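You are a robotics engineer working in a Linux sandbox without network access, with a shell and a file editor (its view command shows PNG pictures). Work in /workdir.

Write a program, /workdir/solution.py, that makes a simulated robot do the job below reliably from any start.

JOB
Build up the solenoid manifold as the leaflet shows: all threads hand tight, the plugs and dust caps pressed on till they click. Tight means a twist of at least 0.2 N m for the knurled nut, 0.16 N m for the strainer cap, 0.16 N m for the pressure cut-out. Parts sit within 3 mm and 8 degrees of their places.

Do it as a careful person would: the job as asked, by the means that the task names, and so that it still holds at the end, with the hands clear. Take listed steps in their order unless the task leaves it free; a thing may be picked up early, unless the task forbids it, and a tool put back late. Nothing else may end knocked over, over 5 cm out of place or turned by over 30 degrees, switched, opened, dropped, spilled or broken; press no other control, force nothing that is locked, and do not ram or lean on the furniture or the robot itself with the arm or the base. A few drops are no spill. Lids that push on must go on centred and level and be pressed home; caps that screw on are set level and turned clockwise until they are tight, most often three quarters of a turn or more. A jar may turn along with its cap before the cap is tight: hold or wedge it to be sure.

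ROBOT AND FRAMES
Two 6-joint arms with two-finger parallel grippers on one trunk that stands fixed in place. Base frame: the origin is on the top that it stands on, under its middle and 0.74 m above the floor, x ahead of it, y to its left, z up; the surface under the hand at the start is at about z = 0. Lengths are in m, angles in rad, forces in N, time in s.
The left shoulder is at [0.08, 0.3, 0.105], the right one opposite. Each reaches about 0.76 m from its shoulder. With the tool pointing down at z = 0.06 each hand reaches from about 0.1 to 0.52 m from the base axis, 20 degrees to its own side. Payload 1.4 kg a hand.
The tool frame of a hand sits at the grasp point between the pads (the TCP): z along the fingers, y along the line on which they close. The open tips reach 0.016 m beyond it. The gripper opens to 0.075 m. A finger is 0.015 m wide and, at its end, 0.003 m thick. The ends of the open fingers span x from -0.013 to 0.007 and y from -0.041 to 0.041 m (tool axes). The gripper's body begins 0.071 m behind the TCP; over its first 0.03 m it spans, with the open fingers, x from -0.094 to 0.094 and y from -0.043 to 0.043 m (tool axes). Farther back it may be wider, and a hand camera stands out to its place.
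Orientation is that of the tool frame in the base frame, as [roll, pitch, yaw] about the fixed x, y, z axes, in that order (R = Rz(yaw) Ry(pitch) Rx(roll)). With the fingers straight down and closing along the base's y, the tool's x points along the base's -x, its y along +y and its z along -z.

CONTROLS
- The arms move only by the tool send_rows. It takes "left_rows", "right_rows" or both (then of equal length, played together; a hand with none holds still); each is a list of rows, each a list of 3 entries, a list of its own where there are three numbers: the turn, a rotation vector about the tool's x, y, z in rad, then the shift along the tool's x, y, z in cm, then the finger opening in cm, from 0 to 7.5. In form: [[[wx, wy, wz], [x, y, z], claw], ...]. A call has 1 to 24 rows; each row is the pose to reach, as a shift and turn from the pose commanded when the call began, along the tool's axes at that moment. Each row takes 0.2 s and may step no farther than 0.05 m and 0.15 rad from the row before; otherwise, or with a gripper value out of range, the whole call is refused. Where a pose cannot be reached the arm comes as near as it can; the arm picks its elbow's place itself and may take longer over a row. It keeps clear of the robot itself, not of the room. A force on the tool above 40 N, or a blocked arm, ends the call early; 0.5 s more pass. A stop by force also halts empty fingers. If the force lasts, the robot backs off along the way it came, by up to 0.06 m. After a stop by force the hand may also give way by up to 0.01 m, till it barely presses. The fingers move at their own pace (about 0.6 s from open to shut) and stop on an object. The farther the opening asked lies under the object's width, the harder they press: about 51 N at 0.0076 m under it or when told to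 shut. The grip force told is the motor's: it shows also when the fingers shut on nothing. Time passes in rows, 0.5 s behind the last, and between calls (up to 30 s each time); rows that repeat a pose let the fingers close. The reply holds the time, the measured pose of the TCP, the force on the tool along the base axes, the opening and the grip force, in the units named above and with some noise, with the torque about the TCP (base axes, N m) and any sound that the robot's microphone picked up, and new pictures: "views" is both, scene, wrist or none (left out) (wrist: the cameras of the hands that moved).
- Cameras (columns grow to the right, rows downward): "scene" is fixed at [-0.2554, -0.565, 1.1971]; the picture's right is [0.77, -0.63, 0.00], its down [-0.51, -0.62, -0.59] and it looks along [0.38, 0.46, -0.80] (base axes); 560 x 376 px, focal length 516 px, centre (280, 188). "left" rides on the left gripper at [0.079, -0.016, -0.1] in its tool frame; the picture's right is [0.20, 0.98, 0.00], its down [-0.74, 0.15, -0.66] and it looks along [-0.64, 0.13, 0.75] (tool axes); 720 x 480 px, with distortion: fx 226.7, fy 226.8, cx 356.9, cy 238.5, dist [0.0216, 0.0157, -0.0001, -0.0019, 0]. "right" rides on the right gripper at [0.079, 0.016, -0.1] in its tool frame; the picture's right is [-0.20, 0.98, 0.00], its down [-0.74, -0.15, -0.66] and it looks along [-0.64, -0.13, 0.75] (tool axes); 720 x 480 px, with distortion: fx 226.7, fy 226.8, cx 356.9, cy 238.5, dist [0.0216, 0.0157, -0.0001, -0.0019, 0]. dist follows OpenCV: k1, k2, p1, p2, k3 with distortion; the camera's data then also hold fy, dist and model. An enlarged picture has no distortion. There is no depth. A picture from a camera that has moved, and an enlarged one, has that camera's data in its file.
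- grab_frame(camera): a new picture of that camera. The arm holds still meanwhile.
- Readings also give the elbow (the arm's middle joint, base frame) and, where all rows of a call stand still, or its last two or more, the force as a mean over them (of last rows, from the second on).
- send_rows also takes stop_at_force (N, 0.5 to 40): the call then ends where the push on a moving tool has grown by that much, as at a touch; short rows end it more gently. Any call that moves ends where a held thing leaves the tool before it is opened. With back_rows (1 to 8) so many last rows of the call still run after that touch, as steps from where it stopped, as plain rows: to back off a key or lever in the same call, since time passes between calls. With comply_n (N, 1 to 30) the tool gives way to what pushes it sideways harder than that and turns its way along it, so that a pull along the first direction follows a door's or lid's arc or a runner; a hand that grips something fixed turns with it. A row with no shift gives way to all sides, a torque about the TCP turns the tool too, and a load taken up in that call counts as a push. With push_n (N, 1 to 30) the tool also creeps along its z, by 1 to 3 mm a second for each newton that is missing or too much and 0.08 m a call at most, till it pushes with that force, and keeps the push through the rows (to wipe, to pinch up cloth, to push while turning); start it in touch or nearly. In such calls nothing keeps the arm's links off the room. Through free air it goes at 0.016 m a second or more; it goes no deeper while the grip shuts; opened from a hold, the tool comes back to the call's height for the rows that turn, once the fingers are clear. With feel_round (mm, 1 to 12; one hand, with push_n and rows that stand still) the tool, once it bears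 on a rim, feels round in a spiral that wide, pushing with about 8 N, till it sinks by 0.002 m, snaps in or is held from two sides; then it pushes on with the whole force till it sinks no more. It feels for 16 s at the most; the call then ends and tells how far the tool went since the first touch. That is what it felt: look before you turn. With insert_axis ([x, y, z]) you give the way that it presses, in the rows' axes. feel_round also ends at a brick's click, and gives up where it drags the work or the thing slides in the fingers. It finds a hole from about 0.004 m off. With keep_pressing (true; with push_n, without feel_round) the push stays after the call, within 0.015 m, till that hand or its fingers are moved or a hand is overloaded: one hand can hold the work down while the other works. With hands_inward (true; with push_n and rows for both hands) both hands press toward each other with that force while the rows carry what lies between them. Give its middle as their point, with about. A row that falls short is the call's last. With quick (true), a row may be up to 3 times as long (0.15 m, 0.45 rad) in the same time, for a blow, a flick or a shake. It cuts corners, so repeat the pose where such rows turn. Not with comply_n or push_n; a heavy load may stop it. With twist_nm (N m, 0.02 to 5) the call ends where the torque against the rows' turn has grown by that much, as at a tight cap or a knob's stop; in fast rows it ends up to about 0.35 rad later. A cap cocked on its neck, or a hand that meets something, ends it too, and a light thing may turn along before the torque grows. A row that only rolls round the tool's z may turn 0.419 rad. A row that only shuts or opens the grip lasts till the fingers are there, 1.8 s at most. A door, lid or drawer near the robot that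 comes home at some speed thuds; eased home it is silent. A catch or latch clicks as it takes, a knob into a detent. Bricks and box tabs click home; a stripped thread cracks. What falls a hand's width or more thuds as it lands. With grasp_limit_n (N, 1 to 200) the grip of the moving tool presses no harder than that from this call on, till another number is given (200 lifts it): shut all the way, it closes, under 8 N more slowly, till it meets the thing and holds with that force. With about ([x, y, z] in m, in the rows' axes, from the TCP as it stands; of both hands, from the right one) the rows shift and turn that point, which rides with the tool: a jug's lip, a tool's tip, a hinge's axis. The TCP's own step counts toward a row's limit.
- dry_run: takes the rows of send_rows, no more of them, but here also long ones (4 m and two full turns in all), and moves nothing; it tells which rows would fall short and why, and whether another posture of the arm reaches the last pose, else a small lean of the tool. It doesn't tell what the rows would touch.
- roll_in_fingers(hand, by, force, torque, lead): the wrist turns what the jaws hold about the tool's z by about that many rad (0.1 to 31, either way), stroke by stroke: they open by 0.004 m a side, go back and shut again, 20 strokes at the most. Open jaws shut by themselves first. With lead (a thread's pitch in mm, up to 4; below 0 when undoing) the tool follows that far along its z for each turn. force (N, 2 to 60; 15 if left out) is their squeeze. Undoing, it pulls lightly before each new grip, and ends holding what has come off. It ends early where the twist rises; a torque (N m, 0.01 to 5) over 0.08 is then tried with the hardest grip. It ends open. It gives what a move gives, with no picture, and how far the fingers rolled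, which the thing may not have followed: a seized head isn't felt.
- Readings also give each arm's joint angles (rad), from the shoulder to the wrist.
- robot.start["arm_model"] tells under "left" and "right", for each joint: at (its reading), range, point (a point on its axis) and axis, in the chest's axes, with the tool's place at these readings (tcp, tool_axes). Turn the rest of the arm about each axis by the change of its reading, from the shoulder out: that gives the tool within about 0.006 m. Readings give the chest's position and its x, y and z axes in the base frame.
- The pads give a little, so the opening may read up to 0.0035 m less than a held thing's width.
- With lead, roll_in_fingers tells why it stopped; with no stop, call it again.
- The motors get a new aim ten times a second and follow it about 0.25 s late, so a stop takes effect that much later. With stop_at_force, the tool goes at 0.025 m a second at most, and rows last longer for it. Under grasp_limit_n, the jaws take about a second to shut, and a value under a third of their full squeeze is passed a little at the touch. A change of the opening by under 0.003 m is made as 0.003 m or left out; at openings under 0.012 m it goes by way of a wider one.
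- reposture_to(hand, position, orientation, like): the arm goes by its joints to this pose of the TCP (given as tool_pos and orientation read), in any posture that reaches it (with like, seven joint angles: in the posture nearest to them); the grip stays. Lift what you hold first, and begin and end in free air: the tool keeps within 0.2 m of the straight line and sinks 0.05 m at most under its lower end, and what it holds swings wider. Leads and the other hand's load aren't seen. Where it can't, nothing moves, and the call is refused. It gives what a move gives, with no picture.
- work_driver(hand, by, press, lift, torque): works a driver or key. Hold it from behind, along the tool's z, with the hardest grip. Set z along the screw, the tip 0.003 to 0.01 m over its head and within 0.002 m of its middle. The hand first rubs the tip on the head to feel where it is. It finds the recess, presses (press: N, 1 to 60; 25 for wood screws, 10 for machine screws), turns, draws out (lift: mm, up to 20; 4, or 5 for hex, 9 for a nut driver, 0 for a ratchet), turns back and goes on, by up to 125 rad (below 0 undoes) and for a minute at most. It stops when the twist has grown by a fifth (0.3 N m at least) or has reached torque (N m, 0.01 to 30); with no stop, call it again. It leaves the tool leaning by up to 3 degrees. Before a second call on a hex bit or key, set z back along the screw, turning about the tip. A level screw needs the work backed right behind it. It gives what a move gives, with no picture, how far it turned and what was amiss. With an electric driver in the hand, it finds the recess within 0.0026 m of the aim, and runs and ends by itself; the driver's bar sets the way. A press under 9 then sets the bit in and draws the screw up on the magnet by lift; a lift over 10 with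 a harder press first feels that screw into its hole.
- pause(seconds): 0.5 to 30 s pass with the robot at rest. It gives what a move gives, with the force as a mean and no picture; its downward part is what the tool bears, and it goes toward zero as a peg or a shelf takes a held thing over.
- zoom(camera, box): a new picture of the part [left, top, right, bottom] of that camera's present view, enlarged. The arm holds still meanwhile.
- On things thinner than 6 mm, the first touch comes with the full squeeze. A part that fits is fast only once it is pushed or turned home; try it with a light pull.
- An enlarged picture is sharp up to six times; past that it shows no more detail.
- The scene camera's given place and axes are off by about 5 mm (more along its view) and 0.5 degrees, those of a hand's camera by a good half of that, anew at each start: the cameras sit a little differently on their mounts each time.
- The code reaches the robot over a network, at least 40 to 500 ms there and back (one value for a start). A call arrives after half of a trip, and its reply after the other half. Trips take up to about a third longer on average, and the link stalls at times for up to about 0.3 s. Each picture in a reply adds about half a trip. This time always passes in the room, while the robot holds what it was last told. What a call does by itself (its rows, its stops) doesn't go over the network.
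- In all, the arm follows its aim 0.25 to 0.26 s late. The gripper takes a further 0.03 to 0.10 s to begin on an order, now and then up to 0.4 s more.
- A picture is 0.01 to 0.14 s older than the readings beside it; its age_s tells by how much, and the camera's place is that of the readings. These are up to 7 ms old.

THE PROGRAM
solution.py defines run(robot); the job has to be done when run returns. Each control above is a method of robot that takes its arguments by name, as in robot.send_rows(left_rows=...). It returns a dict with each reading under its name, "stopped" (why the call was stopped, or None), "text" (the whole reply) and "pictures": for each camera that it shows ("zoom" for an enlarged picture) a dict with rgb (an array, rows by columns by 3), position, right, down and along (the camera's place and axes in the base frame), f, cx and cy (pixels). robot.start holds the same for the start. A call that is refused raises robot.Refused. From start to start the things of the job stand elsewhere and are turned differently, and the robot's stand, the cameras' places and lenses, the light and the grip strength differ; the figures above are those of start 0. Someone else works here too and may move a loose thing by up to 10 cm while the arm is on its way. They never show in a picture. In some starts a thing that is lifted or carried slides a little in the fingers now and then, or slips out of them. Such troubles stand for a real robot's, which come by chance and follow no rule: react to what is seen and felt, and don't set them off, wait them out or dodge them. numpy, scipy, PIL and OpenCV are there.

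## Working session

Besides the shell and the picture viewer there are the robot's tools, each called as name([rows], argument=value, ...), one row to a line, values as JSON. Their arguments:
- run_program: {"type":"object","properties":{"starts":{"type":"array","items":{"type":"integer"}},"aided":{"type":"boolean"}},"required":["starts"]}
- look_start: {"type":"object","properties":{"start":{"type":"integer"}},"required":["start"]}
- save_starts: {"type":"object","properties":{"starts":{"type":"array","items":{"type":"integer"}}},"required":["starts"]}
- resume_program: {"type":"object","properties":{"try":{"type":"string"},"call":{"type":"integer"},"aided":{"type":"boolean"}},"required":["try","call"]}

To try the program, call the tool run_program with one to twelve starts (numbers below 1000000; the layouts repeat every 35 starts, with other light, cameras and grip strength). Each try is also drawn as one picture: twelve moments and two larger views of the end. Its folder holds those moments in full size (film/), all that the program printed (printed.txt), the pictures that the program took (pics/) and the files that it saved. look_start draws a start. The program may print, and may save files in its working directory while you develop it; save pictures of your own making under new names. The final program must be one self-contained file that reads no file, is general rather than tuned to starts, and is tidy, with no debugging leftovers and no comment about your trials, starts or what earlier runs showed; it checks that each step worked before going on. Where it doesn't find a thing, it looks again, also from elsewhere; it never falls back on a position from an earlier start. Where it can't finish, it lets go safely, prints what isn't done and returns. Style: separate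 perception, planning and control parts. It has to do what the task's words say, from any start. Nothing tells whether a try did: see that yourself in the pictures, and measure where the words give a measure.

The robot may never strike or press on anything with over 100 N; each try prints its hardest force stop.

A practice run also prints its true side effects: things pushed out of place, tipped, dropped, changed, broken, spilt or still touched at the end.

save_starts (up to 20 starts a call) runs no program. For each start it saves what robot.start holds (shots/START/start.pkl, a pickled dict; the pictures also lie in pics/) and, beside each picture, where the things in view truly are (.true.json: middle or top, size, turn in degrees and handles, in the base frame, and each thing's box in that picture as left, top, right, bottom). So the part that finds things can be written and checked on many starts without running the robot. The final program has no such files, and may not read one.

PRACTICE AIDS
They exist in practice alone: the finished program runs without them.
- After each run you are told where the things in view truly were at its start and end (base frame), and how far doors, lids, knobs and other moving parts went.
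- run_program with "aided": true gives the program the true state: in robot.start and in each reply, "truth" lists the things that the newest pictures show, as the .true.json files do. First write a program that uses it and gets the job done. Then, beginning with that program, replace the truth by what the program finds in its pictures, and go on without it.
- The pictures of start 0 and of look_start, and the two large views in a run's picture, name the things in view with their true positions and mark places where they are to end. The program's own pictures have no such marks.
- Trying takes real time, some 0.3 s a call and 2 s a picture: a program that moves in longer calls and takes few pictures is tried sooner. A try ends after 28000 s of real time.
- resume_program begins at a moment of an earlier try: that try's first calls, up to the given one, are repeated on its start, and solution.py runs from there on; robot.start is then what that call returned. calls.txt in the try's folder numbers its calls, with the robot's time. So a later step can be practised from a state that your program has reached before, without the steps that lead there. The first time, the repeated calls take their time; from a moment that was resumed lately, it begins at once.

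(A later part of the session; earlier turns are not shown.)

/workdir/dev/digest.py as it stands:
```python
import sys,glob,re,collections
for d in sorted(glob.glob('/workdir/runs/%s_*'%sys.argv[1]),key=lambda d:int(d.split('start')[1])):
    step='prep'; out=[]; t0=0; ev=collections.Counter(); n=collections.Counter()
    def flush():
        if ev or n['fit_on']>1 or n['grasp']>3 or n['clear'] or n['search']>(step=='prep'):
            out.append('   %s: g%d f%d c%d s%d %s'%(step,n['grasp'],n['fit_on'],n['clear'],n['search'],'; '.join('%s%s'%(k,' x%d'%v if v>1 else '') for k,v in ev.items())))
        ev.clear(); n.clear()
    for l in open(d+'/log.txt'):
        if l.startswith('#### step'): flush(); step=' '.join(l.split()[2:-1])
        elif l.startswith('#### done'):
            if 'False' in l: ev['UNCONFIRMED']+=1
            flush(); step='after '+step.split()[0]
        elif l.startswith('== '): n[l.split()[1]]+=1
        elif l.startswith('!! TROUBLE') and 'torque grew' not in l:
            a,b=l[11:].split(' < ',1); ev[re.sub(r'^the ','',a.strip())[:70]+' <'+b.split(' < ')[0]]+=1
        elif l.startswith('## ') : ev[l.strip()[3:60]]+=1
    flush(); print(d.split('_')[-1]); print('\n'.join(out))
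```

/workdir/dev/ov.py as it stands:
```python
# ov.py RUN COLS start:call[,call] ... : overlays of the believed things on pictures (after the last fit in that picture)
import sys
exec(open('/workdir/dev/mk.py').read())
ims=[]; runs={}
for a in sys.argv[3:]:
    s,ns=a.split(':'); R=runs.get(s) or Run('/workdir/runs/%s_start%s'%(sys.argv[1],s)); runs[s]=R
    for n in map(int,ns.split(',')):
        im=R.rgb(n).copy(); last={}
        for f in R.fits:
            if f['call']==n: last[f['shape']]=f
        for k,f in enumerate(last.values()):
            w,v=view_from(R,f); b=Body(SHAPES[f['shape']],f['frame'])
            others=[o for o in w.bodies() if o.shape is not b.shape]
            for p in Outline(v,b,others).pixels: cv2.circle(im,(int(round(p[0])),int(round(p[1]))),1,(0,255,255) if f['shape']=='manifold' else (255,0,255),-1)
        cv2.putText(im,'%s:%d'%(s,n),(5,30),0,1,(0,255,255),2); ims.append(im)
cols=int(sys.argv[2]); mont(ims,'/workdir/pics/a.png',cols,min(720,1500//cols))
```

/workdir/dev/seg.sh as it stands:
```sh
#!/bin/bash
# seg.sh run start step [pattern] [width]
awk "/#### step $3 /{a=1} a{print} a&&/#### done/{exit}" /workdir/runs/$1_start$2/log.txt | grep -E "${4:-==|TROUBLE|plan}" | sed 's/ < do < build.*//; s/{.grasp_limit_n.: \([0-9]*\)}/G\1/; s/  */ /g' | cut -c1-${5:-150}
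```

run_program(starts=[105,106,107,108,109,110,111,112,113,114,122,124], aided=true)

```text
start 105: the program ran to its end; ended at 3187 s after 1048 calls; force stops 0; side effects: none; picture: runs/038_start105/film.png
truly, at the start (base frame, m): seal ring middle [0.221, 0.168, 0.004], turned 94.0 degrees; valve coil middle [0.174, 0.244, 0.02], turned -83.0 degrees; seal ring middle [0.328, 0.429, 0.004], turned 26.0 degrees; valve coil middle [0.252, 0.263, 0.02], turned 174.0 degrees; seal ring middle [0.377, 0.496, 0.004], turned 117.0 degrees; valve coil middle [0.451, 0.272, 0.02], turned -176.0 degrees; mesh strainer middle [0.502, 0.408, 0.024], turned 157.0 degrees; knurled nut middle [0.087, 0.135, 0.008], turned 127.0 degrees; coil plug middle [0.244, 0.093, 0.013], turned -1.0 degrees; knurled nut middle [0.145, 0.039, 0.008], turned -115.0 degrees; coil plug middle [0.357, 0.045, 0.021], turned 24.0 degrees; knurled nut middle [0.457, 0.031, 0.008], turned 108.0 degrees; coil plug middle [0.181, -0.092, 0.013], turned 8.0 degrees; strainer cap middle [0.275, 0.642, 0.014], turned -152.0 degrees; pressure cut-out middle [0.227, -0.3, 0.013], turned -18.0 degrees; dust cap middle [0.458, 0.095, 0.008], turned -158.0 degrees
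truly, at the end (base frame, m): valve coil middle [0.322, 0.241, 0.076], turned -97.0 degrees; seal ring middle [0.329, 0.167, 0.052], turned -8.0 degrees; valve coil middle [0.313, 0.169, 0.076], turned -96.0 degrees; seal ring middle [0.322, 0.096, 0.052], turned 83.0 degrees; valve coil middle [0.306, 0.098, 0.076], turned -97.0 degrees; knurled nut middle [0.322, 0.096, 0.104], turned -160.0 degrees; coil plug middle [0.293, 0.244, 0.086], turned -97.0 degrees; knurled nut middle [0.33, 0.167, 0.104], turned -37.0 degrees; coil plug middle [0.356, 0.041, 0.021], turned 39.0 degrees; knurled nut middle [0.338, 0.239, 0.104], turned 75.0 degrees; coil plug middle [0.181, -0.092, 0.013], turned 8.0 degrees; strainer cap middle [0.346, 0.314, 0.092], turned -166.0 degrees; pressure cut-out middle [0.313, 0.02, 0.088], turned -47.0 degrees; dust cap middle [0.408, 0.307, 0.064], turned 138.0 degrees; dust cap middle [0.375, 0.013, 0.064], turned -151.0 degrees; plug holder middle [0.269, -0.148, 0.011], turned -96.0 degrees
Gave up: no hand can get at the coil plug and bring it to its place.
Not done: part 16, the coil plug.
Not done: part 17, the coil plug.
end 3186s cpu 1347

start 106: the program ran to its end; ended at 2347 s after 1213 calls; force stops 0; side effects: none; picture: runs/038_start106/film.png
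truly, at the start (base frame, m): seal ring middle [0.477, 0.228, 0.004], turned -22.0 degrees; valve coil middle [0.575, 0.507, 0.02], turned -57.0 degrees; seal ring middle [0.236, 0.226, 0.004], turned 49.0 degrees; valve coil middle [0.142, 0.558, 0.02], turned 123.0 degrees; seal ring middle [0.376, 0.484, 0.004], turned -51.0 degrees; valve coil middle [0.275, 0.318, 0.02], turned 66.0 degrees; mesh strainer middle [0.305, 0.449, 0.024], turned 103.0 degrees; knurled nut middle [0.178, -0.14, 0.008], turned -155.0 degrees; coil plug middle [0.316, -0.234, 0.013], turned -144.0 degrees; knurled nut middle [0.503, -0.203, 0.008], turned 48.0 degrees; coil plug middle [0.142, -0.005, 0.013], turned -18.0 degrees; knurled nut middle [0.376, -0.401, 0.008], turned -133.0 degrees; coil plug middle [0.314, -0.302, 0.013], turned -42.0 degrees; strainer cap middle [0.423, 0.404, 0.014], turned -5.0 degrees; pressure cut-out middle [0.235, 0.019, 0.013], turned -163.0 degrees; dust cap middle [0.4, -0.187, 0.008], turned 125.0 degrees
truly, at the end (base frame, m): seal ring middle [0.337, 0.097, 0.052], turned -75.0 degrees; valve coil middle [0.332, 0.17, 0.076], turned -99.0 degrees; valve coil middle [0.321, 0.1, 0.076], turned -100.0 degrees; seal ring middle [0.326, 0.026, 0.052], turned -148.0 degrees; valve coil middle [0.309, 0.029, 0.076], turned -100.0 degrees; mesh strainer middle [0.361, 0.243, 0.076], turned -41.0 degrees; knurled nut middle [0.348, 0.168, 0.104], turned -93.0 degrees; coil plug middle [0.293, 0.105, 0.086], turned -100.0 degrees; knurled nut middle [0.337, 0.097, 0.104], turned -39.0 degrees; coil plug middle [0.304, 0.175, 0.086], turned -99.0 degrees; knurled nut middle [0.326, 0.026, 0.104], turned 13.0 degrees; coil plug middle [0.28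, 0.034, 0.086], turned -100.0 degrees; strainer cap middle [0.361, 0.243, 0.092], turned 16.0 degrees; pressure cut-out middle [0.313, -0.049, 0.088], turned 96.0 degrees; dust cap middle [0.422, 0.233, 0.064], turned -49.0 degrees; dust cap middle [0.375, -0.059, 0.064], turned 59.0 degrees
end 2347s cpu 270

start 107: the program ran to its end; ended at 2879 s after 1536 calls; force stops 0; side effects: none; picture: runs/038_start107/film.png
truly, at the start (base frame, m): seal ring middle [0.233, 0.61, 0.004], turned -48.0 degrees; valve coil middle [0.295, 0.448, 0.02], turned 114.0 degrees; seal ring middle [0.558, 0.517, 0.004], turned 151.0 degrees; valve coil middle [0.15, 0.525, 0.02], turned 3.0 degrees; seal ring middle [0.328, 0.585, 0.004], turned -102.0 degrees; valve coil middle [0.2, 0.368, 0.02], turned -135.0 degrees; mesh strainer middle [0.611, 0.567, 0.024], turned 114.0 degrees; knurled nut middle [0.14, -0.125, 0.008], turned -72.0 degrees; coil plug middle [0.269, 0.009, 0.013], turned -157.0 degrees; coil plug middle [0.245, -0.174, 0.013], turned 155.0 degrees; knurled nut middle [0.407, -0.074, 0.008], turned 119.0 degrees; coil plug middle [0.405, -0.248, 0.013], turned -47.0 degrees; strainer cap middle [0.293, 0.314, 0.014], turned 75.0 degrees; pressure cut-out middle [0.231, 0.248, 0.013], turned -81.0 degrees; dust cap middle [0.59, -0.128, 0.008], turned -147.0 degrees; dust cap middle [0.157, -0.024, 0.008], turned -82.0 degrees
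truly, at the end (base frame, m): valve coil middle [0.353, 0.295, 0.076], turned -95.0 degrees; valve coil middle [0.348, 0.224, 0.076], turned -95.0 degrees; seal ring middle [0.364, 0.222, 0.052], turned -151.0 degrees; valve coil middle [0.342, 0.151, 0.076], turned -94.0 degrees; knurled nut middle [0.358, 0.15, 0.104], turned -56.0 degrees; coil plug middle [0.319, 0.226, 0.086], turned -94.0 degrees; knurled nut middle [0.364, 0.222, 0.104], turned -142.0 degrees; coil plug middle [0.313, 0.154, 0.086], turned -94.0 degrees; strainer cap middle [0.375, 0.37, 0.092], turned 41.0 degrees; pressure cut-out middle [0.353, 0.074, 0.088], turned -87.0 degrees; dust cap middle [0.437, 0.365, 0.064], turned 15.0 degrees; dust cap middle [0.414, 0.07, 0.064], turned 1.0 degrees
end 2879s cpu 401

start 108: the program ran to its end; ended at 1693 s after 945 calls; force stops 0; side effects: none; picture: runs/038_start108/film.png
truly, at the start (base frame, m): seal ring middle [0.274, 0.461, 0.004], turned -28.0 degrees; valve coil middle [0.202, 0.47, 0.02], turned 125.0 degrees; seal ring middle [0.315, 0.598, 0.004], turned -174.0 degrees; valve coil middle [0.393, 0.547, 0.02], turned -90.0 degrees; valve coil middle [0.356, 0.686, 0.02], turned -19.0 degrees; mesh strainer middle [0.121, 0.547, 0.024], turned 9.0 degrees; knurled nut middle [0.345, -0.172, 0.008], turned 38.0 degrees; coil plug middle [0.367, -0.096, 0.013], turned -11.0 degrees; knurled nut middle [0.194, 0.192, 0.008], turned 52.0 degrees; coil plug middle [0.227, 0.123, 0.013], turned 161.0 degrees; knurled nut middle [0.287, -0.289, 0.008], turned -98.0 degrees; coil plug middle [0.154, -0.197, 0.013], turned 166.0 degrees; strainer cap middle [0.203, 0.263, 0.014], turned -29.0 degrees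; pressure cut-out middle [0.215, -0.055, 0.013], turned -76.0 degrees; dust cap middle [0.055, -0.087, 0.008], turned 156.0 degrees; dust cap middle [0.143, -0.157, 0.008], turned 84.0 degrees
truly, at the end (base frame, m): seal ring middle [0.348, 0.286, 0.052], turned -54.0 degrees; valve coil middle [0.202, 0.47, 0.02], turned 125.0 degrees; seal ring middle [0.342, 0.214, 0.052], turned 126.0 degrees; valve coil middle [0.393, 0.547, 0.02], turned -90.0 degrees; seal ring middle [0.575, 0.459, 0.004], turned -145.0 degrees; valve coil middle [0.356, 0.686, 0.02], turned -19.0 degrees; knurled nut middle [0.345, -0.172, 0.008], turned 38.0 degrees; coil plug middle [0.367, -0.096, 0.013], turned -11.0 degrees; knurled nut middle [0.194, 0.192, 0.008], turned 52.0 degrees; coil plug middle [0.227, 0.123, 0.013], turned 161.0 degrees; knurled nut middle [0.287, -0.289, 0.008], turned -98.0 degrees; strainer cap middle [0.355, 0.361, 0.092], turned -19.0 degrees; pressure cut-out middle [0.329, 0.066, 0.088], turned 146.0 degrees; dust cap middle [0.416, 0.356, 0.064], turned 167.0 degrees; dust cap middle [0.391, 0.061, 0.064], turned -71.0 degrees
Gave up: no hand can get at the seal ring and bring it to its place.
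Not done: part 8, the seal ring.
Not done: part 9, the blue coil.
Not done: part 10, the green coil.
Not done: part 11, the red coil.
Not done: part 12, the knurled nut.
Not done: part 13, the knurled nut.
Not done: part 14, the knurled nut.
Not done: part 15, the coil plug.
Not done: part 16, the coil plug.
Not done: part 17, the coil plug.
end 1693s cpu 529

start 109: the program ran to its end; ended at 2346 s after 1223 calls; force stops 0; side effects: none; picture: runs/038_start109/film.png
truly, at the start (base frame, m): seal ring middle [0.491, 0.527, 0.004], turned 35.0 degrees; valve coil middle [0.263, 0.741, 0.02], turned -72.0 degrees; seal ring middle [0.207, 0.478, 0.004], turned -25.0 degrees; valve coil middle [0.431, 0.687, 0.02], turned 119.0 degrees; seal ring middle [0.42, 0.591, 0.004], turned 10.0 degrees; valve coil middle [0.072, 0.478, 0.02], turned -85.0 degrees; mesh strainer middle [0.26, 0.37, 0.024], turned 167.0 degrees; knurled nut middle [0.447, 0.018, 0.008], turned 71.0 degrees; coil plug middle [0.177, 0.312, 0.013], turned -143.0 degrees; knurled nut middle [0.243, 0.279, 0.008], turned 163.0 degrees; coil plug middle [0.479, -0.024, 0.013], turned 126.0 degrees; knurled nut middle [0.567, -0.104, 0.008], turned -160.0 degrees; coil plug middle [0.166, -0.052, 0.013], turned 106.0 degrees; strainer cap middle [0.196, 0.388, 0.014], turned 44.0 degrees; pressure cut-out middle [0.375, -0.083, 0.013], turned -10.0 degrees; dust cap middle [0.265, 0.203, 0.008], turned -118.0 degrees
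truly, at the end (base frame, m): valve coil middle [0.342, 0.318, 0.076], turned -98.0 degrees; seal ring middle [0.358, 0.315, 0.052], turned -78.0 degrees; valve coil middle [0.332, 0.246, 0.076], turned -98.0 degrees; seal ring middle [0.339, 0.173, 0.052], turned -156.0 degrees; valve coil middle [0.322, 0.175, 0.076], turned -98.0 degrees; mesh strainer middle [0.369, 0.391, 0.076], turned 56.0 degrees; knurled nut middle [0.349, 0.244, 0.104], turned -93.0 degrees; coil plug middle [0.314, 0.322, 0.087], turned -98.0 degrees; knurled nut middle [0.358, 0.316, 0.104], turned 139.0 degrees; coil plug middle [0.304, 0.25, 0.086], turned -98.0 degrees; knurled nut middle [0.339, 0.173, 0.104], turned -19.0 degrees; coil plug middle [0.293, 0.179, 0.086], turned -98.0 degrees; strainer cap middle [0.369, 0.391, 0.092], turned 119.0 degrees; pressure cut-out middle [0.328, 0.098, 0.088], turned 142.0 degrees; dust cap middle [0.43, 0.382, 0.064], turned 54.0 degrees; dust cap middle [0.39, 0.089, 0.064], turned -154.0 degrees
end 2346s cpu 270

start 110: the program ran to its end; ended at 2199 s after 1168 calls; force stops 0; side effects: none; picture: runs/038_start110/film.png
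truly, at the start (base frame, m): seal ring middle [0.501, 0.482, 0.004], turned 78.0 degrees; valve coil middle [0.263, 0.527, 0.02], turned 118.0 degrees; seal ring middle [0.336, 0.503, 0.004], turned 175.0 degrees; valve coil middle [0.398, 0.629, 0.02], turned 5.0 degrees; seal ring middle [0.318, 0.597, 0.004], turned 1.0 degrees; valve coil middle [0.321, 0.688, 0.02], turned -8.0 degrees; mesh strainer middle [0.104, 0.594, 0.024], turned -123.0 degrees; knurled nut middle [0.37, -0.024, 0.008], turned -16.0 degrees; coil plug middle [0.201, 0.201, 0.013], turned -109.0 degrees; knurled nut middle [0.083, -0.064, 0.008], turned 171.0 degrees; coil plug middle [0.413, -0.136, 0.013], turned 31.0 degrees; knurled nut middle [0.251, -0.214, 0.008], turned -148.0 degrees; coil plug middle [0.339, -0.149, 0.013], turned 9.0 degrees; strainer cap middle [0.412, 0.516, 0.014], turned -177.0 degrees; pressure cut-out middle [0.278, 0.232, 0.013], turned -112.0 degrees; dust cap middle [0.104, 0.129, 0.008], turned -176.0 degrees
truly, at the end (base frame, m): seal ring middle [0.341, 0.263, 0.052], turned 25.0 degrees; valve coil middle [0.334, 0.337, 0.076], turned -98.0 degrees; seal ring middle [0.35, 0.335, 0.052], turned 151.0 degrees; valve coil middle [0.325, 0.265, 0.076], turned -97.0 degrees; seal ring middle [0.332, 0.192, 0.052], turned -63.0 degrees; valve coil middle [0.316, 0.194, 0.076], turned -97.0 degrees; mesh strainer middle [0.36, 0.41, 0.076], turned 157.0 degrees; knurled nut middle [0.35, 0.335, 0.104], turned 122.0 degrees; coil plug middle [0.305, 0.341, 0.086], turned -98.0 degrees; knurled nut middle [0.341, 0.263, 0.104], turned -42.0 degrees; coil plug middle [0.287, 0.197, 0.086], turned -97.0 degrees; knurled nut middle [0.332, 0.192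, 0.104], turned 28.0 degrees; coil plug middle [0.296, 0.269, 0.087], turned -97.0 degrees; strainer cap middle [0.36, 0.41, 0.092], turned -132.0 degrees; pressure cut-out middle [0.322, 0.117, 0.088], turned 150.0 degrees; dust cap middle [0.421, 0.402, 0.064], turned 130.0 degrees
end 2199s cpu 257

start 111: the program ran to its end; ended at 2196 s after 1156 calls; force stops 0; side effects: none; picture: runs/038_start111/film.png
truly, at the start (base frame, m): seal ring middle [0.285, 0.167, 0.004], turned 24.0 degrees; valve coil middle [0.311, 0.08, 0.02], turned 132.0 degrees; seal ring middle [0.062, 0.144, 0.004], turned -170.0 degrees; valve coil middle [0.173, -0.181, 0.02], turned 0.0 degrees; seal ring middle [0.204, 0.211, 0.004], turned -93.0 degrees; valve coil middle [0.184, -0.014, 0.02], turned 112.0 degrees; mesh strainer middle [0.232, -0.136, 0.024], turned -41.0 degrees; knurled nut middle [0.426, -0.458, 0.008], turned 26.0 degrees; coil plug middle [0.395, -0.695, 0.013], turned 70.0 degrees; knurled nut middle [0.272, -0.418, 0.008], turned 45.0 degrees; coil plug middle [0.268, -0.556, 0.013], turned 101.0 degrees; knurled nut middle [0.168, -0.4, 0.008], turned 99.0 degrees; coil plug middle [0.519, -0.449, 0.013], turned -81.0 degrees; strainer cap middle [0.168, 0.119, 0.014], turned 51.0 degrees; pressure cut-out middle [0.261, -0.29, 0.013], turned 151.0 degrees; dust cap middle [0.561, -0.516, 0.008], turned -62.0 degrees
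truly, at the end (base frame, m): valve coil middle [0.326, -0.175, 0.076], turned -79.0 degrees; valve coil middle [0.338, -0.246, 0.076], turned -80.0 degrees; valve coil middle [0.351, -0.317, 0.076], turned -80.0 degrees; knurled nut middle [0.354, -0.244, 0.104], turned 74.0 degrees; coil plug middle [0.323, -0.322, 0.086], turned -80.0 degrees; knurled nut middle [0.342, -0.173, 0.104], turned 164.0 degrees; coil plug middle [0.31, -0.251, 0.086], turned -79.0 degrees; knurled nut middle [0.367, -0.314, 0.104], turned 152.0 degrees; coil plug middle [0.297, -0.181, 0.086], turned -79.0 degrees; strainer cap middle [0.328, -0.098, 0.092], turned 151.0 degrees; pressure cut-out middle [0.38, -0.389, 0.088], turned -88.0 degrees; dust cap middle [0.389, -0.087, 0.064], turned 7.0 degrees; dust cap middle [0.441, -0.378, 0.064], turned 119.0 degrees; plug holder middle [0.386, -0.563, 0.011], turned -80.0 degrees; oil bottle middle [0.579, 0.406, 0.065], turned -88.0 degrees
end 2196s cpu 208

start 112: the program ran to its end; ended at 2550 s after 1236 calls; force stops 0; side effects: none; picture: runs/038_start112/film.png
truly, at the start (base frame, m): seal ring middle [0.104, 0.0, 0.004], turned -85.0 degrees; valve coil middle [0.063, -0.133, 0.02], turned -33.0 degrees; seal ring middle [0.228, -0.046, 0.004], turned 147.0 degrees; valve coil middle [0.224, 0.316, 0.02], turned -169.0 degrees; seal ring middle [0.161, -0.012, 0.004], turned -9.0 degrees; valve coil middle [0.234, 0.215, 0.02], turned 106.0 degrees; mesh strainer middle [0.229, 0.11, 0.024], turned 137.0 degrees; knurled nut middle [0.291, -0.522, 0.008], turned 103.0 degrees; coil plug middle [0.231, -0.338, 0.013], turned -107.0 degrees; knurled nut middle [0.511, -0.527, 0.008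], turned 128.0 degrees; coil plug middle [0.285, -0.445, 0.013], turned -20.0 degrees; knurled nut middle [0.146, -0.286, 0.008], turned -26.0 degrees; coil plug middle [0.454, -0.26, 0.013], turned -128.0 degrees; strainer cap middle [0.11, 0.197, 0.014], turned -178.0 degrees; pressure cut-out middle [0.429, -0.43, 0.013], turned 11.0 degrees; dust cap middle [0.236, -0.228, 0.008], turned 7.0 degrees
truly, at the end (base frame, m): valve coil middle [0.305, -0.068, 0.076], turned -82.0 degrees; valve coil middle [0.314, -0.139, 0.076], turned -82.0 degrees; valve coil middle [0.324, -0.21, 0.076], turned -83.0 degrees; knurled nut middle [0.33, -0.137, 0.104], turned -111.0 degrees; coil plug middle [0.276, -0.072, 0.086], turned -81.0 degrees; knurled nut middle [0.34, -0.208, 0.104], turned 122.0 degrees; coil plug middle [0.295, -0.214, 0.086], turned -82.0 degrees; knurled nut middle [0.321, -0.065, 0.104], turned 128.0 degrees; coil plug middle [0.286, -0.143, 0.086], turned -82.0 degrees; strainer cap middle [0.311, 0.01, 0.092], turned -93.0 degrees; pressure cut-out middle [0.35, -0.283, 0.088], turned -48.0 degrees; dust cap middle [0.372, 0.018, 0.064], turned -103.0 degrees; dust cap middle [0.411, -0.275, 0.064], turned 54.0 degrees; plug holder middle [0.348, -0.457, 0.011], turned -82.0 degrees; oil bottle middle [0.584, 0.502, 0.065], turned -90.0 degrees; spray can middle [0.585, 0.402, 0.1], turned -76.0 degrees
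end 2549s cpu 252

start 113: the program ran to its end; ended at 3368 s after 1438 calls; force stops 0; side effects: none; picture: runs/038_start113/film.png
truly, at the start (base frame, m): seal ring middle [0.313, 0.324, 0.004], turned 5.0 degrees; valve coil middle [0.236, 0.032, 0.02], turned 149.0 degrees; valve coil middle [0.399, 0.198, 0.02], turned -169.0 degrees; valve coil middle [0.307, 0.184, 0.02], turned 72.0 degrees; knurled nut middle [0.239, -0.07, 0.008], turned -127.0 degrees; coil plug middle [0.402, -0.261, 0.021], turned 62.0 degrees; knurled nut middle [0.221, -0.446, 0.008], turned 28.0 degrees; coil plug middle [0.454, -0.505, 0.013], turned 135.0 degrees; knurled nut middle [0.591, -0.374, 0.008], turned 80.0 degrees; coil plug middle [0.278, -0.296, 0.013], turned 51.0 degrees; strainer cap middle [0.435, 0.286, 0.014], turned -136.0 degrees; pressure cut-out middle [0.237, -0.218, 0.013], turned 106.0 degrees; dust cap middle [0.448, -0.279, 0.008], turned -12.0 degrees; dust cap middle [0.266, -0.35, 0.008], turned 179.0 degrees; plug holder middle [0.359, -0.375, 0.011], turned -89.0 degrees; spray can middle [0.638, 0.458, 0.1], turned -81.0 degrees
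truly, at the end (base frame, m): seal ring middle [0.344, -0.13, 0.052], turned -71.0 degrees; valve coil middle [0.32, 0.014, 0.076], turned -87.0 degrees; valve coil middle [0.323, -0.059, 0.076], turned -87.0 degrees; valve coil middle [0.327, -0.13, 0.076], turned -87.0 degrees; knurled nut middle [0.336, 0.014, 0.104], turned -7.0 degrees; coil plug middle [0.291, 0.012, 0.086], turned -88.0 degrees; knurled nut middle [0.343, -0.13, 0.104], turned 166.0 degrees; coil plug middle [0.298, -0.132, 0.086], turned -88.0 degrees; knurled nut middle [0.34, -0.058, 0.104], turned -147.0 degrees; coil plug middle [0.294, -0.06, 0.086], turned -88.0 degrees; strainer cap middle [0.333, 0.09, 0.092], turned -125.0 degrees; pressure cut-out middle [0.347, -0.206, 0.088], turned 153.0 degrees; dust cap middle [0.394, 0.093, 0.064], turned -13.0 degrees; dust cap middle [0.409, -0.203, 0.064], turned -133.0 degrees; plug holder middle [0.359, -0.375, 0.011], turned -89.0 degrees
Gave up: no knurled nut is to be found.
Not done: part 14, the knurled nut.
end 3368s cpu 403

start 114: the program ran to its end; ended at 2325 s after 1214 calls; force stops 0; side effects: none; picture: runs/038_start114/film.png
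truly, at the start (base frame, m): seal ring middle [0.24, -0.157, 0.004], turned 64.0 degrees; valve coil middle [0.089, 0.049, 0.02], turned 34.0 degrees; seal ring middle [0.248, 0.354, 0.004], turned 99.0 degrees; valve coil middle [0.295, 0.251, 0.02], turned 180.0 degrees; seal ring middle [0.329, 0.174, 0.004], turned 176.0 degrees; valve coil middle [0.181, 0.383, 0.02], turned 16.0 degrees; mesh strainer middle [0.473, -0.045, 0.024], turned 168.0 degrees; knurled nut middle [0.631, -0.333, 0.008], turned -147.0 degrees; coil plug middle [0.521, -0.278, 0.013], turned 96.0 degrees; knurled nut middle [0.333, -0.415, 0.008], turned -174.0 degrees; coil plug middle [0.368, -0.238, 0.021], turned -78.0 degrees; knurled nut middle [0.379, -0.515, 0.008], turned -160.0 degrees; coil plug middle [0.25, -0.04, 0.013], turned 86.0 degrees; strainer cap middle [0.066, 0.131, 0.014], turned 83.0 degrees; pressure cut-out middle [0.263, -0.311, 0.013], turned 68.0 degrees; dust cap middle [0.221, -0.019, 0.008], turned 27.0 degrees
truly, at the end (base frame, m): valve coil middle [0.312, 0.005, 0.076], turned -75.0 degrees; seal ring middle [0.364, -0.13, 0.052], turned -84.0 degrees; valve coil middle [0.33, -0.065, 0.076], turned -76.0 degrees; seal ring middle [0.328, 0.009, 0.052], turned 29.0 degrees; valve coil middle [0.348, -0.134, 0.076], turned -75.0 degrees; mesh strainer middle [0.308, 0.083, 0.076], turned -164.0 degrees; knurled nut middle [0.346, -0.061, 0.104], turned -64.0 degrees; coil plug middle [0.321, -0.142, 0.087], turned -75.0 degrees; knurled nut middle [0.328, 0.009, 0.104], turned -30.0 degrees; coil plug middle [0.302, -0.072, 0.086], turned -75.0 degrees; knurled nut middle [0.364, -0.13, 0.104], turned -39.0 degrees; coil plug middle [0.284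, -0.003, 0.086], turned -75.0 degrees; strainer cap middle [0.308, 0.083, 0.092], turned 151.0 degrees; pressure cut-out middle [0.384, -0.204, 0.088], turned -96.0 degrees; dust cap middle [0.444, -0.188, 0.064], turned -139.0 degrees; plug holder middle [0.403, -0.376, 0.011], turned -75.0 degrees
end 2325s cpu 251

start 122: the program ran to its end; ended at 2360 s after 1258 calls; force stops 0; side effects: none; picture: runs/038_start122/film.png
truly, at the start (base frame, m): seal ring middle [0.203, -0.013, 0.004], turned 33.0 degrees; valve coil middle [0.131, -0.032, 0.02], turned 92.0 degrees; seal ring middle [0.448, 0.304, 0.004], turned 178.0 degrees; valve coil middle [0.099, 0.122, 0.02], turned -32.0 degrees; seal ring middle [0.294, 0.149, 0.004], turned 3.0 degrees; valve coil middle [0.301, 0.218, 0.02], turned 81.0 degrees; mesh strainer middle [0.146, 0.046, 0.024], turned -35.0 degrees; knurled nut middle [0.204, -0.416, 0.008], turned -116.0 degrees; coil plug middle [0.54, -0.469, 0.013], turned -8.0 degrees; knurled nut middle [0.47, -0.359, 0.008], turned 69.0 degrees; coil plug middle [0.23, -0.173, 0.013], turned -71.0 degrees; knurled nut middle [0.434, -0.457, 0.008], turned -45.0 degrees; coil plug middle [0.297, -0.498, 0.013], turned -168.0 degrees; strainer cap middle [0.218, 0.069, 0.014], turned -82.0 degrees; pressure cut-out middle [0.406, -0.34, 0.013], turned -40.0 degrees; dust cap middle [0.527, -0.317, 0.008], turned 66.0 degrees
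truly, at the end (base frame, m): valve coil middle [0.308, -0.039, 0.076], turned -83.0 degrees; seal ring middle [0.343, -0.18, 0.052], turned 10.0 degrees; valve coil middle [0.318, -0.11, 0.076], turned -83.0 degrees; seal ring middle [0.333, -0.109, 0.052], turned -26.0 degrees; valve coil middle [0.327, -0.182, 0.076], turned -83.0 degrees; knurled nut middle [0.334, -0.108, 0.104], turned 60.0 degrees; coil plug middle [0.298, -0.186, 0.086], turned -82.0 degrees; knurled nut middle [0.325, -0.037, 0.104], turned -145.0 degrees; coil plug middle [0.28, -0.043, 0.086], turned -83.0 degrees; knurled nut middle [0.343, -0.18, 0.104], turned 45.0 degrees; coil plug middle [0.289, -0.114, 0.086], turned -83.0 degrees; strainer cap middle [0.315, 0.038, 0.092], turned -7.0 degrees; pressure cut-out middle [0.353, -0.255, 0.088], turned 36.0 degrees; dust cap middle [0.376, 0.046, 0.064], turned 114.0 degrees; dust cap middle [0.414, -0.247, 0.064], turned -108.0 degrees; plug holder middle [0.35, -0.429, 0.011], turned -83.0 degrees
end 2360s cpu 243

start 124: the program ran to its end; ended at 3117 s after 1545 calls; force stops 0; side effects: none; picture: runs/038_start124/film.png
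truly, at the start (base frame, m): seal ring middle [0.223, 0.695, 0.004], turned -18.0 degrees; valve coil middle [0.441, 0.475, 0.02], turned -117.0 degrees; seal ring middle [0.286, 0.299, 0.004], turned 141.0 degrees; valve coil middle [0.277, 0.445, 0.02], turned -163.0 degrees; seal ring middle [0.533, 0.604, 0.004], turned 106.0 degrees; valve coil middle [0.487, 0.758, 0.02], turned 63.0 degrees; mesh strainer middle [0.251, 0.545, 0.024], turned 123.0 degrees; knurled nut middle [0.354, -0.083, 0.008], turned -66.0 degrees; coil plug middle [0.424, -0.128, 0.013], turned 75.0 degrees; knurled nut middle [0.486, -0.04, 0.008], turned 163.0 degrees; coil plug middle [0.208, 0.02, 0.013], turned 29.0 degrees; knurled nut middle [0.08, -0.027, 0.008], turned 118.0 degrees; coil plug middle [0.29, -0.223, 0.013], turned -103.0 degrees; strainer cap middle [0.145, 0.504, 0.014], turned 134.0 degrees; pressure cut-out middle [0.172, -0.053, 0.013], turned 70.0 degrees; dust cap middle [0.43, 0.048, 0.008], turned -37.0 degrees
truly, at the end (base frame, m): valve coil middle [0.346, 0.322, 0.076], turned -102.0 degrees; seal ring middle [0.361, 0.319, 0.052], turned 49.0 degrees; valve coil middle [0.332, 0.251, 0.076], turned -101.0 degrees; seal ring middle [0.348, 0.248, 0.052], turned 68.0 degrees; valve coil middle [0.318, 0.18, 0.076], turned -101.0 degrees; mesh strainer middle [0.376, 0.393, 0.076], turned 143.0 degrees; knurled nut middle [0.362, 0.319, 0.104], turned -58.0 degrees; knurled nut middle [0.334, 0.177, 0.104], turned 57.0 degrees; coil plug middle [0.289, 0.186, 0.086], turned -101.0 degrees; pressure cut-out middle [0.319, 0.103, 0.088], turned 125.0 degrees; dust cap middle [0.437, 0.381, 0.064], turned 70.0 degrees; dust cap middle [0.38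, 0.091, 0.064], turned 177.0 degrees
end 3117s cpu 389
```

```bash
cd /workdir && python3 dev/digest.py 038 | cut -c1-220
```

```text
start105
   1 mesh strainer: g2 f1 c1 s0 
   3 blue dust cap: g2 f1 c1 s1 coil plug was not gripped well <grasp; coil plug is not where it was <inspect; no hand can get at the coil plug and bring it to its place <next_hold x4
   12 knurled nut: g2 f2 c0 s0 
   16 coil plug: g0 f0 c0 s0 no hand can get at the coil plug and bring it to its place <next_hold x24; Gave up: no hand can get at the coil plug and bring it to; Not done: part 16, the coil plug.; Not done: part 17, the
start106
   3 blue dust cap: g4 f1 c0 s0 arm fell short <send x2
   8 seal ring: g1 f1 c0 s1 seal ring is not where it was <inspect
   14 knurled nut: g2 f2 c0 s0 
   15 coil plug: g4 f2 c0 s0 a pose is out of reach <joints_for
   after 17: g0 f0 c0 s0 end 2347s cpu 270
start107
   2 red dust cap: g3 f1 c0 s1 red dust cap has moved <grasp
   6 seal ring: g2 f2 c0 s0 seal ring catches on its seat <lower
   8 seal ring: g2 f1 c0 s2 stopped in row 19 (left hand): the held thing left the tool; the comma <send
   9 blue coil: g1 f1 c0 s1 
   16 coil plug: g3 f2 c0 s0 coil plug catches on its seat <lower
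   after 17: g0 f0 c0 s0 end 2879s cpu 401
start108
   5 pressure cut-out: g3 f2 c0 s0 
   7 seal ring: g1 f2 c0 s0 seal ring has shifted between the fingers <fit_on
   8 seal ring: g0 f0 c0 s4 seal ring is not where it was <inspect; no hand can get at the seal ring and bring it to its place <next_hold x23; Gave up: no hand can get at the seal ring and bring it to; Not done: part 8, 
start109
   6 seal ring: g2 f2 c0 s1 stopped in row 7 (left hand): the held thing left the tool; the comman <send
   8 seal ring: g1 f2 c0 s0 seal ring catches on its seat <lower
   after 17: g0 f0 c0 s0 end 2346s cpu 270
start110
   after 17: g0 f0 c0 s0 end 2199s cpu 257
start111
   4 strainer cap: g2 f3 c0 s0 strainer cap catches on its seat <lower
   13 knurled nut: g2 f2 c0 s0 
   after 17: g0 f0 c0 s0 end 2196s cpu 208
start112
   3 blue dust cap: g2 f1 c1 s0 
   5 pressure cut-out: g4 f2 c0 s0 
   7 seal ring: g2 f1 c0 s1 stopped in row 7 (right hand): the held thing left the tool; the comma <send
   8 seal ring: g1 f1 c0 s1 seal ring is not where it was <inspect
   13 knurled nut: g2 f2 c0 s0 
   after 17: g0 f0 c0 s0 end 2549s cpu 252
start113
   5 pressure cut-out: g5 f2 c0 s1 stopped in row 6 (left hand): the held thing left the tool; the comman <send
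   13 knurled nut: g2 f2 c0 s0 
   14 knurled nut: g0 f0 c0 s2 no knurled nut is to be found <choose; Gave up: no knurled nut is to be found.; Not done: part 14, the knurled nut.; end 3368s cpu 403
start114
   12 knurled nut: g2 f2 c0 s0 
   13 knurled nut: g3 f2 c0 s0 
   14 knurled nut: g2 f2 c0 s0 
   after 17: g0 f0 c0 s0 end 2325s cpu 251
start122
   2 red dust cap: g2 f1 c0 s1 red dust cap has moved <grasp
   8 seal ring: g15 f2 c1 s2 stopped in row 4 (left hand): the held thing left the tool; the comman <send; seal ring catches on its seat <lower; stopped in row 5 (right hand): the held thing left the tool; the comma <sen
   14 knurled nut: g2 f2 c0 s0 
   after 17: g0 f0 c0 s0 end 2360s cpu 243
start124
   6 seal ring: g2 f3 c1 s0 seal ring catches on its seat <lower; seal ring has shifted between the fingers <fit_on
   14 knurled nut: g8 f2 c0 s0 arm fell short <send x11
   16 coil plug: g21 f1 c0 s0 fingers do not get down beside the coil plug <grasp x18
   after 17: g0 f0 c0 s0 end 3117s cpu 389
```

```bash
cd /workdir && dev/seg.sh 038 105 3 | head -30; echo; dev/seg.sh 038 108 8 | head -24; echo; awk '/#### done coil plug/{n++} n>=3' runs/038_start113/log.txt | grep -v arrive | head -70 | cut -c1-130
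```

```text
== clear coil plug [355. 46.1 20.5] 342s
 plan coil plug cpu 17.7 r(0.358 0.037) t-27 o3 c4.5
== inspect coil plug [355. 46.1 20.5] 342s
 plan coil plug cpu 16.6 r(0.349 0.036) t-7 o9 c3.3
== grasp coil plug [355.8 36.3 20.5] 381s
!! TROUBLE the coil plug was not gripped well < grasp < bring < clear < clear_ahead
 plan coil plug cpu 14.0 r(0.346 0.035) t-2 o9 c2.5
== inspect coil plug [355.7 35.9 20.5] 426s
!! TROUBLE the coil plug is not where it was < inspect < bring < clear < clear_ahead
== search {} ['coil plug']
== searched; missing []
 plan coil plug cpu 16.5 r(0.356 0.035) t-19 o3 c4.3
== inspect coil plug [354.1 42.3 20.5] 500s
 plan coil plug cpu 17.9 
 plan coil plug cpu 17.3 
!! TROUBLE no hand can get at the coil plug and bring it to its place < next_hold < bring < clear < clear_ahead
 plan coil plug cpu 16.4 
 plan coil plug cpu 17.0 
!! TROUBLE no hand can get at the coil plug and bring it to its place < next_hold < bring < clear < clear_ahead
 plan coil plug cpu 16.8 
 plan coil plug cpu 15.9 
!! TROUBLE no hand can get at the coil plug and bring it to its place < next_hold < bring < clear < clear_ahead
 plan coil plug cpu 16.4 
 plan coil plug cpu 16.6 
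!! TROUBLE no hand can get at the coil plug and bring it to its place < next_hold < bring < clear < clear_ahead
 plan blue dust cap cpu 1.2 r(-0.012 -0.105) t0 o9 c2.7 | r(0.374 0.015) t0 o4 c1.2
== inspect blue dust cap [ -12.5 -105.4 8. ] 531s
 plan blue dust cap cpu 1.0 r(-0.015 -0.104) t0 o9 c2.1 | r(0.373 0.015) t0 o4 c1.2
== grasp blue dust cap [ -15.4 -103.6 8. ] 565s
 plan blue dust cap cpu 0.1 r(0.373 0.015) t0 o4 c1.2

== search {'thorough': True} ['seal ring']
== searched; missing []
 plan seal ring cpu 1.4 r(0.158 -0.432) t39 o9 c4.1 | r(0.205 0.016) t-45 o9 c1.6 | l(0.207 0.024) t0 o9 c0.6 | l(0.335 0.144) t0 o4 c1.0
== inspect seal ring [ 163.4 -420.8 12.3] 1186s
!! TROUBLE the seal ring is not where it was < inspect < bring
== search {} ['seal ring']
== searched; missing ['seal ring']
== search {'thorough': True} ['seal ring']
== searched; missing ['knurled nut']
 plan seal ring cpu 1.7 
== make_room seal ring [576. 459.5 4. ] 1524s
== inspect seal ring [576. 459.5 4. ] 1524s
 plan seal ring cpu 1.7 
!! TROUBLE no hand can get at the seal ring and bring it to its place < next_hold < bring
== search {} ['knurled nut']
== searched; missing []
 plan seal ring cpu 1.8 
== make_room seal ring [574.3 461.3 4. ] 1550s
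== inspect seal ring [574.3 461.3 4. ] 1550s
 plan seal ring cpu 1.9 
!! TROUBLE no hand can get at the seal ring and bring it to its place < next_hold < bring
 plan seal ring cpu 1.8 
== make_room seal ring [575.4 459.2 4. ] 1564s
== inspect seal ring [575.4 459.2 4. ] 1564s

#### done coil plug True cpu 24
[1182 2822s] send r 15  gap 33.1 g 0.0 F [3.5, -2.7, 3.1] T [0.05, 0.04, -0.05]  
[1183 2826s] send l 14 {'grasp_limit_n': 50} gap 75.1 g 0.1 F [0.6, -0.3, -0.3] T [0.06, -0.01, -0.02]  
[1184] zoom left
    fit left manifold q0.71 n702 s2.6 | -3.1 -1.9 -0.2 0.0 0.3 -0.1
    fit left red dust cap q0.79 n94 s1.5 | -0.3 0.5 2.7 0.1 -0.1 0.0
    fit left blue dust cap q0.00 n0 s0.0 | 0.0 0.0 0.0 0.0 0.0 0.0
    presence blue dust cap 0.00
    fit left strainer cap q0.67 n189 s0.9 | 0.2 0.2 1.2 0.1 0.2 -0.0
    fit left pressure cut-out q0.00 n0 s0.0 | 0.0 0.0 0.0 0.0 0.0 0.0
    presence pressure cut-out 0.00
    fit left knurled nut q0.00 n0 s0.0 | 0.0 0.0 0.0 0.0 0.0 0.0
    presence knurled nut 0.00
    fit left knurled nut q0.00 n0 s0.0 | 0.0 0.0 0.0 0.0 0.0 0.0
    presence knurled nut 0.00
    fit left knurled nut q0.52 n196 s0.7 | 0.2 0.5 0.9 -0.6 0.3 0.0
    fit left coil plug q0.00 n0 s0.0 | 0.0 0.0 0.0 0.0 0.0 0.0
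    presence coil plug 0.00
    fit left coil plug q0.74 n60 s2.0 | 0.5 0.4 -0.9 -0.1 0.5 0.4
    fit left coil plug q0.80 n272 s1.4 | 0.3 0.4 -0.5 -0.3 0.6 -0.1
[1185 2831s] send l 15  gap 75.1 g 0.1 F [1.7, 1.0, -0.1] T [-0.06, -0.03, 0.04]  
[1186 2835s] send r 14 {'grasp_limit_n': 50} gap 74.7 g 0.0 F [0.3, -0.2, -0.4] T [-0.03, 0.0, 0.0]  
[1187] zoom right
    fit right manifold q0.66 n695 s1.6 | -1.1 1.5 1.1 0.2 0.0 0.2
    fit right red dust cap q0.00 n0 s0.0 | 0.0 0.0 0.0 0.0 0.0 0.0
    presence red dust cap 0.00
    fit right blue dust cap q0.00 n0 s0.0 | 0.0 0.0 0.0 0.0 0.0 0.0
    presence blue dust cap 0.00
    fit right strainer cap q0.97 n21 s0.2 | 0.2 0.2 -0.3 0.1 -0.2 -0.0
    presence strainer cap 0.18
    fit right pressure cut-out q0.00 n0 s0.0 | 0.0 0.0 0.0 0.0 0.0 0.0
    presence pressure cut-out 0.00
    fit right knurled nut q0.39 n189 s1.1 | 0.4 0.3 0.8 0.1 0.3 0.0
    presence knurled nut -0.21
    fit right knurled nut q0.50 n199 s1.2 | 0.3 -0.2 1.3 0.6 0.3 0.0
    fit right knurled nut q0.50 n199 s1.4 | 0.2 -0.7 1.6 0.5 0.4 -0.0
    fit right coil plug q0.73 n240 s1.4 | 0.5 -0.1 -0.0 0.0 0.7 0.0
    fit right coil plug q0.83 n258 s0.3 | -0.0 -0.3 0.9 -0.1 0.2 -0.2
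    fit right coil plug q0.82 n276 s0.3 | 0.1 -0.5 0.4 0.0 0.3 0.0
[1188 2839s] send r 6 {'grasp_limit_n': 50} gap 74.7 g 0.1 F [1.5, -0.7, 0.1] T [0.01, -0.04, 0.01]  
[1189] zoom right
    fit right manifold q0.74 n768 s3.6 | 1.1 -1.6 0.3 -0.2 -0.1 -0.1
    fit right red dust cap q0.00 n0 s0.0 | 0.0 0.0 0.0 0.0 0.0 0.0
    presence red dust cap 0.00
    fit right blue dust cap q0.85 n95 s1.0 | -0.4 -0.1 2.2 -0.2 -0.3 0.0
    fit right strainer cap q0.00 n0 s0.0 | 0.0 0.0 0.0 0.0 0.0 0.0
    presence strainer cap 0.00
    fit right pressure cut-out q0.80 n196 s1.4 | 0.1 -0.2 2.4 -0.0 0.1 0.0
    fit right knurled nut q0.00 n0 s0.0 | 0.0 0.0 0.0 0.0 0.0 0.0
    presence knurled nut 0.00
    fit right knurled nut q0.00 n0 s0.0 | 0.0 0.0 0.0 0.0 0.0 0.0
    presence knurled nut 0.00
    fit right coil plug q0.77 n272 s1.2 | 0.1 -0.4 0.1 0.2 0.2 -0.3
    fit right coil plug q0.82 n113 s0.6 | 0.2 -0.5 0.5 0.1 0.2 -0.5
    fit right coil plug q0.00 n0 s0.0 | 0.0 0.0 0.0 0.0 0.0 0.0
    presence coil plug 0.00
#### step 14 knurled nut 2839s
== search {} ['knurled nut']
[1190 2846s] send r 20 {'grasp_limit_n': 50} gap 74.7 g 0.0 F [1.5, 0.1, 1.1] T [0.01, 0.05, 0.0]  
[1191] zoom right
[1192] zoom right
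    cand 1192 [ 330. -330.] mesh strainer up [1. 0. 0.] m56 q0.00  cpu 0.3
[1193] zoom right
    cand 1193 [ 330. -363.] mesh strainer up [1. 0. 0.] m79 q-0.19 LEAN cpu 0.9
[1194] zoom right
    cand 1194 [ 327. -303.] mesh strainer up [ 1.  0. -1.] m86 q-0.20 LEAN cpu 1.1
[1195] zoom right
    cand 1195 [ 348. -375.] strainer cap up [ 1.  0. -1.] m224 q-0.06 LEAN cpu 0.8
[1196] zoom right
    cand 1196 [ 369. -318.] mesh strainer up [1. 0. 0.] m-0 q0.00  cpu 0.1
```

```bash
cd /workdir && awk '/== clear coil plug/{n++} n==1' runs/038_start105/log.txt | grep -v arrive | head -64 | cut -c1-130
```

```text
== clear coil plug [355.   46.1  20.5] 342s
  plan coil plug cpu 17.7 r(0.358 0.037) t-27 o3 c4.5
== inspect coil plug [355.   46.1  20.5] 342s
[186 376s] send l 12  gap 29.6 g 0.1 F [1.2, 0.8, 1.4] T [-0.03, 0.0, 0.03]  
[187 381s] send r 21 {'grasp_limit_n': 50} gap 75.2 g 0.0 F [-6.5, -6.6, -5.0] T [0.1, 0.0, -0.03]  
[188] zoom right
    cand 188 [355.  46.] coil plug up [-1.  0.  0.] m207 q0.34  cpu 2.5
    fit right coil plug q0.65 n399 s0.2 | -0.0 0.0 -1.0 -0.3 0.1 -0.0
  plan coil plug cpu 16.6 r(0.349 0.036) t-7 o9 c3.3
== grasp coil plug [355.8  36.3  20.5] 381s
[189 405s] send r 15 {'grasp_limit_n': 50} gap 54.0 g 0.1 F [5.8, 6.1, 2.4] T [-0.04, 0.02, 0.03]  
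[190] zoom right
    fit right coil plug q0.45 n465 s0.8 | 0.6 -0.9 -1.2 -0.1 0.0 -0.0
[191 408s] send r 5  gap 54.0 g 0.0 F [1.7, 2.7, 1.2] T [0.0, 0.01, 0.02]  
    miss -1.4 1.5 -1.9 -0.2 0.4 0.5
[192 409s] send r 3  gap 54.0 g 0.1 F [1.3, 2.1, 1.7] T [0.03, 0.03, 0.01]  
    miss 0.2 0.1 -0.1 0.0 0.2 -0.2
[193] zoom right
    fit right coil plug q0.42 n420 s0.5 | 0.5 -0.4 -0.9 -0.0 0.2 -0.1
    presence coil plug -0.08
[194 412s] send r 3  gap 54.0 g 0.0 F [1.9, 2.5, -0.7] T [0.04, 0.03, 0.01]  
    miss 0.1 -0.1 0.2 -0.2 -0.1 -0.1
[195 413s] send r 5  gap 54.0 g 0.1 F [1.0, 2.6, 1.3] T [-0.03, 0.04, -0.02]  
    miss 0.2 -0.1 0.7 0.1 -0.2 -0.1
[196 415s] send r 4  gap 54.0 g 0.0 F [-0.2, 0.4, 0.5] T [0.03, 0.02, 0.0]  
    miss 0.3 -0.4 1.9 0.1 -0.2 -0.1
[197 417s] send r 3  gap 54.0 g 0.0 F [1.1, 1.1, 1.3] T [-0.03, 0.06, 0.0]  
    miss 0.2 -0.1 0.8 0.3 -0.2 -0.1
[198 422s] send r 1 {'grasp_limit_n': 30} gap 50.8 g 30.8 F [1.1, 1.3, 1.7] T [0.03, -0.04, 0.06]  
!! TROUBLE the coil plug was not gripped well < grasp < bring < clear < clear_ahead < do < build < run < <module> < _run_code < _r
[199 424s] send r 1  gap 54.0 g 0.1 F [-1.5, -0.9, 0.0] T [-0.01, -0.05, 0.06]  
[200 426s] send r 6  gap 54.0 g 0.1 F [-1.5, -0.9, -0.6] T [-0.01, -0.02, -0.01]  
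    miss -1.1 -1.4 -5.5 -0.4 0.3 0.1
  plan coil plug cpu 14.0 r(0.346 0.035) t-2 o9 c2.5
== inspect coil plug [355.7  35.9  20.5] 426s
[201 442s] send r 6 {'grasp_limit_n': 50} gap 74.8 g 0.1 F [2.4, 2.9, 0.9] T [0.01, 0.03, -0.03]  
[202] zoom right
    cand 202 [356.  36.] coil plug up [1. 0. 0.] m173 q0.26  cpu 2.4
!! TROUBLE the coil plug is not where it was < inspect < bring < clear < clear_ahead < do < build < run < <module> < _run_code < _
== search {} ['coil plug']
[203 450s] send r 19  gap 74.8 g 0.0 F [1.8, -0.9, 1.4] T [-0.02, -0.01, 0.01]  
[204 454s] send l 13 {'grasp_limit_n': 50} gap 75.2 g 0.0 F [0.5, 1.0, 1.0] T [0.01, -0.02, -0.02]  
[205] zoom left
[206] zoom left
    cand 206 [345.  24.] coil plug up [1. 0. 0.] m426 q0.54  cpu 5.3
[207] zoom left
    cand 207 [348.  -3.] coil plug up [1. 0. 0.] m426 q0.35 LEAN cpu 4.8
[208] zoom left
    cand 208 [357.  84.] mesh strainer up [1. 0. 0.] m-0 q0.00  cpu 0.3
[209] zoom left
    cand 209 [ -27. -114.] mesh strainer up [0. 0. 1.] m-0 q0.00  cpu 0.3
[210 471s] send l 14  gap 75.2 g 0.1 F [0.9, 0.1, -1.0] T [-0.04, 0.0, -0.01]  
[211] zoom scene
[212] zoom scene
[213] zoom scene
[214] zoom scene
[215] zoom scene
[216] zoom scene
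[217] zoom scene
[218] zoom scene
[219] zoom scene
[220] zoom scene
    cand 220 [369.  48.] coil plug up [1. 0. 0.] m47 q0.00  cpu 0.3
[221] zoom scene
```

```bash
cd /workdir && python3 dev/ov.py 038 2 105:188,193,202,206
```

```text
(no output)
```

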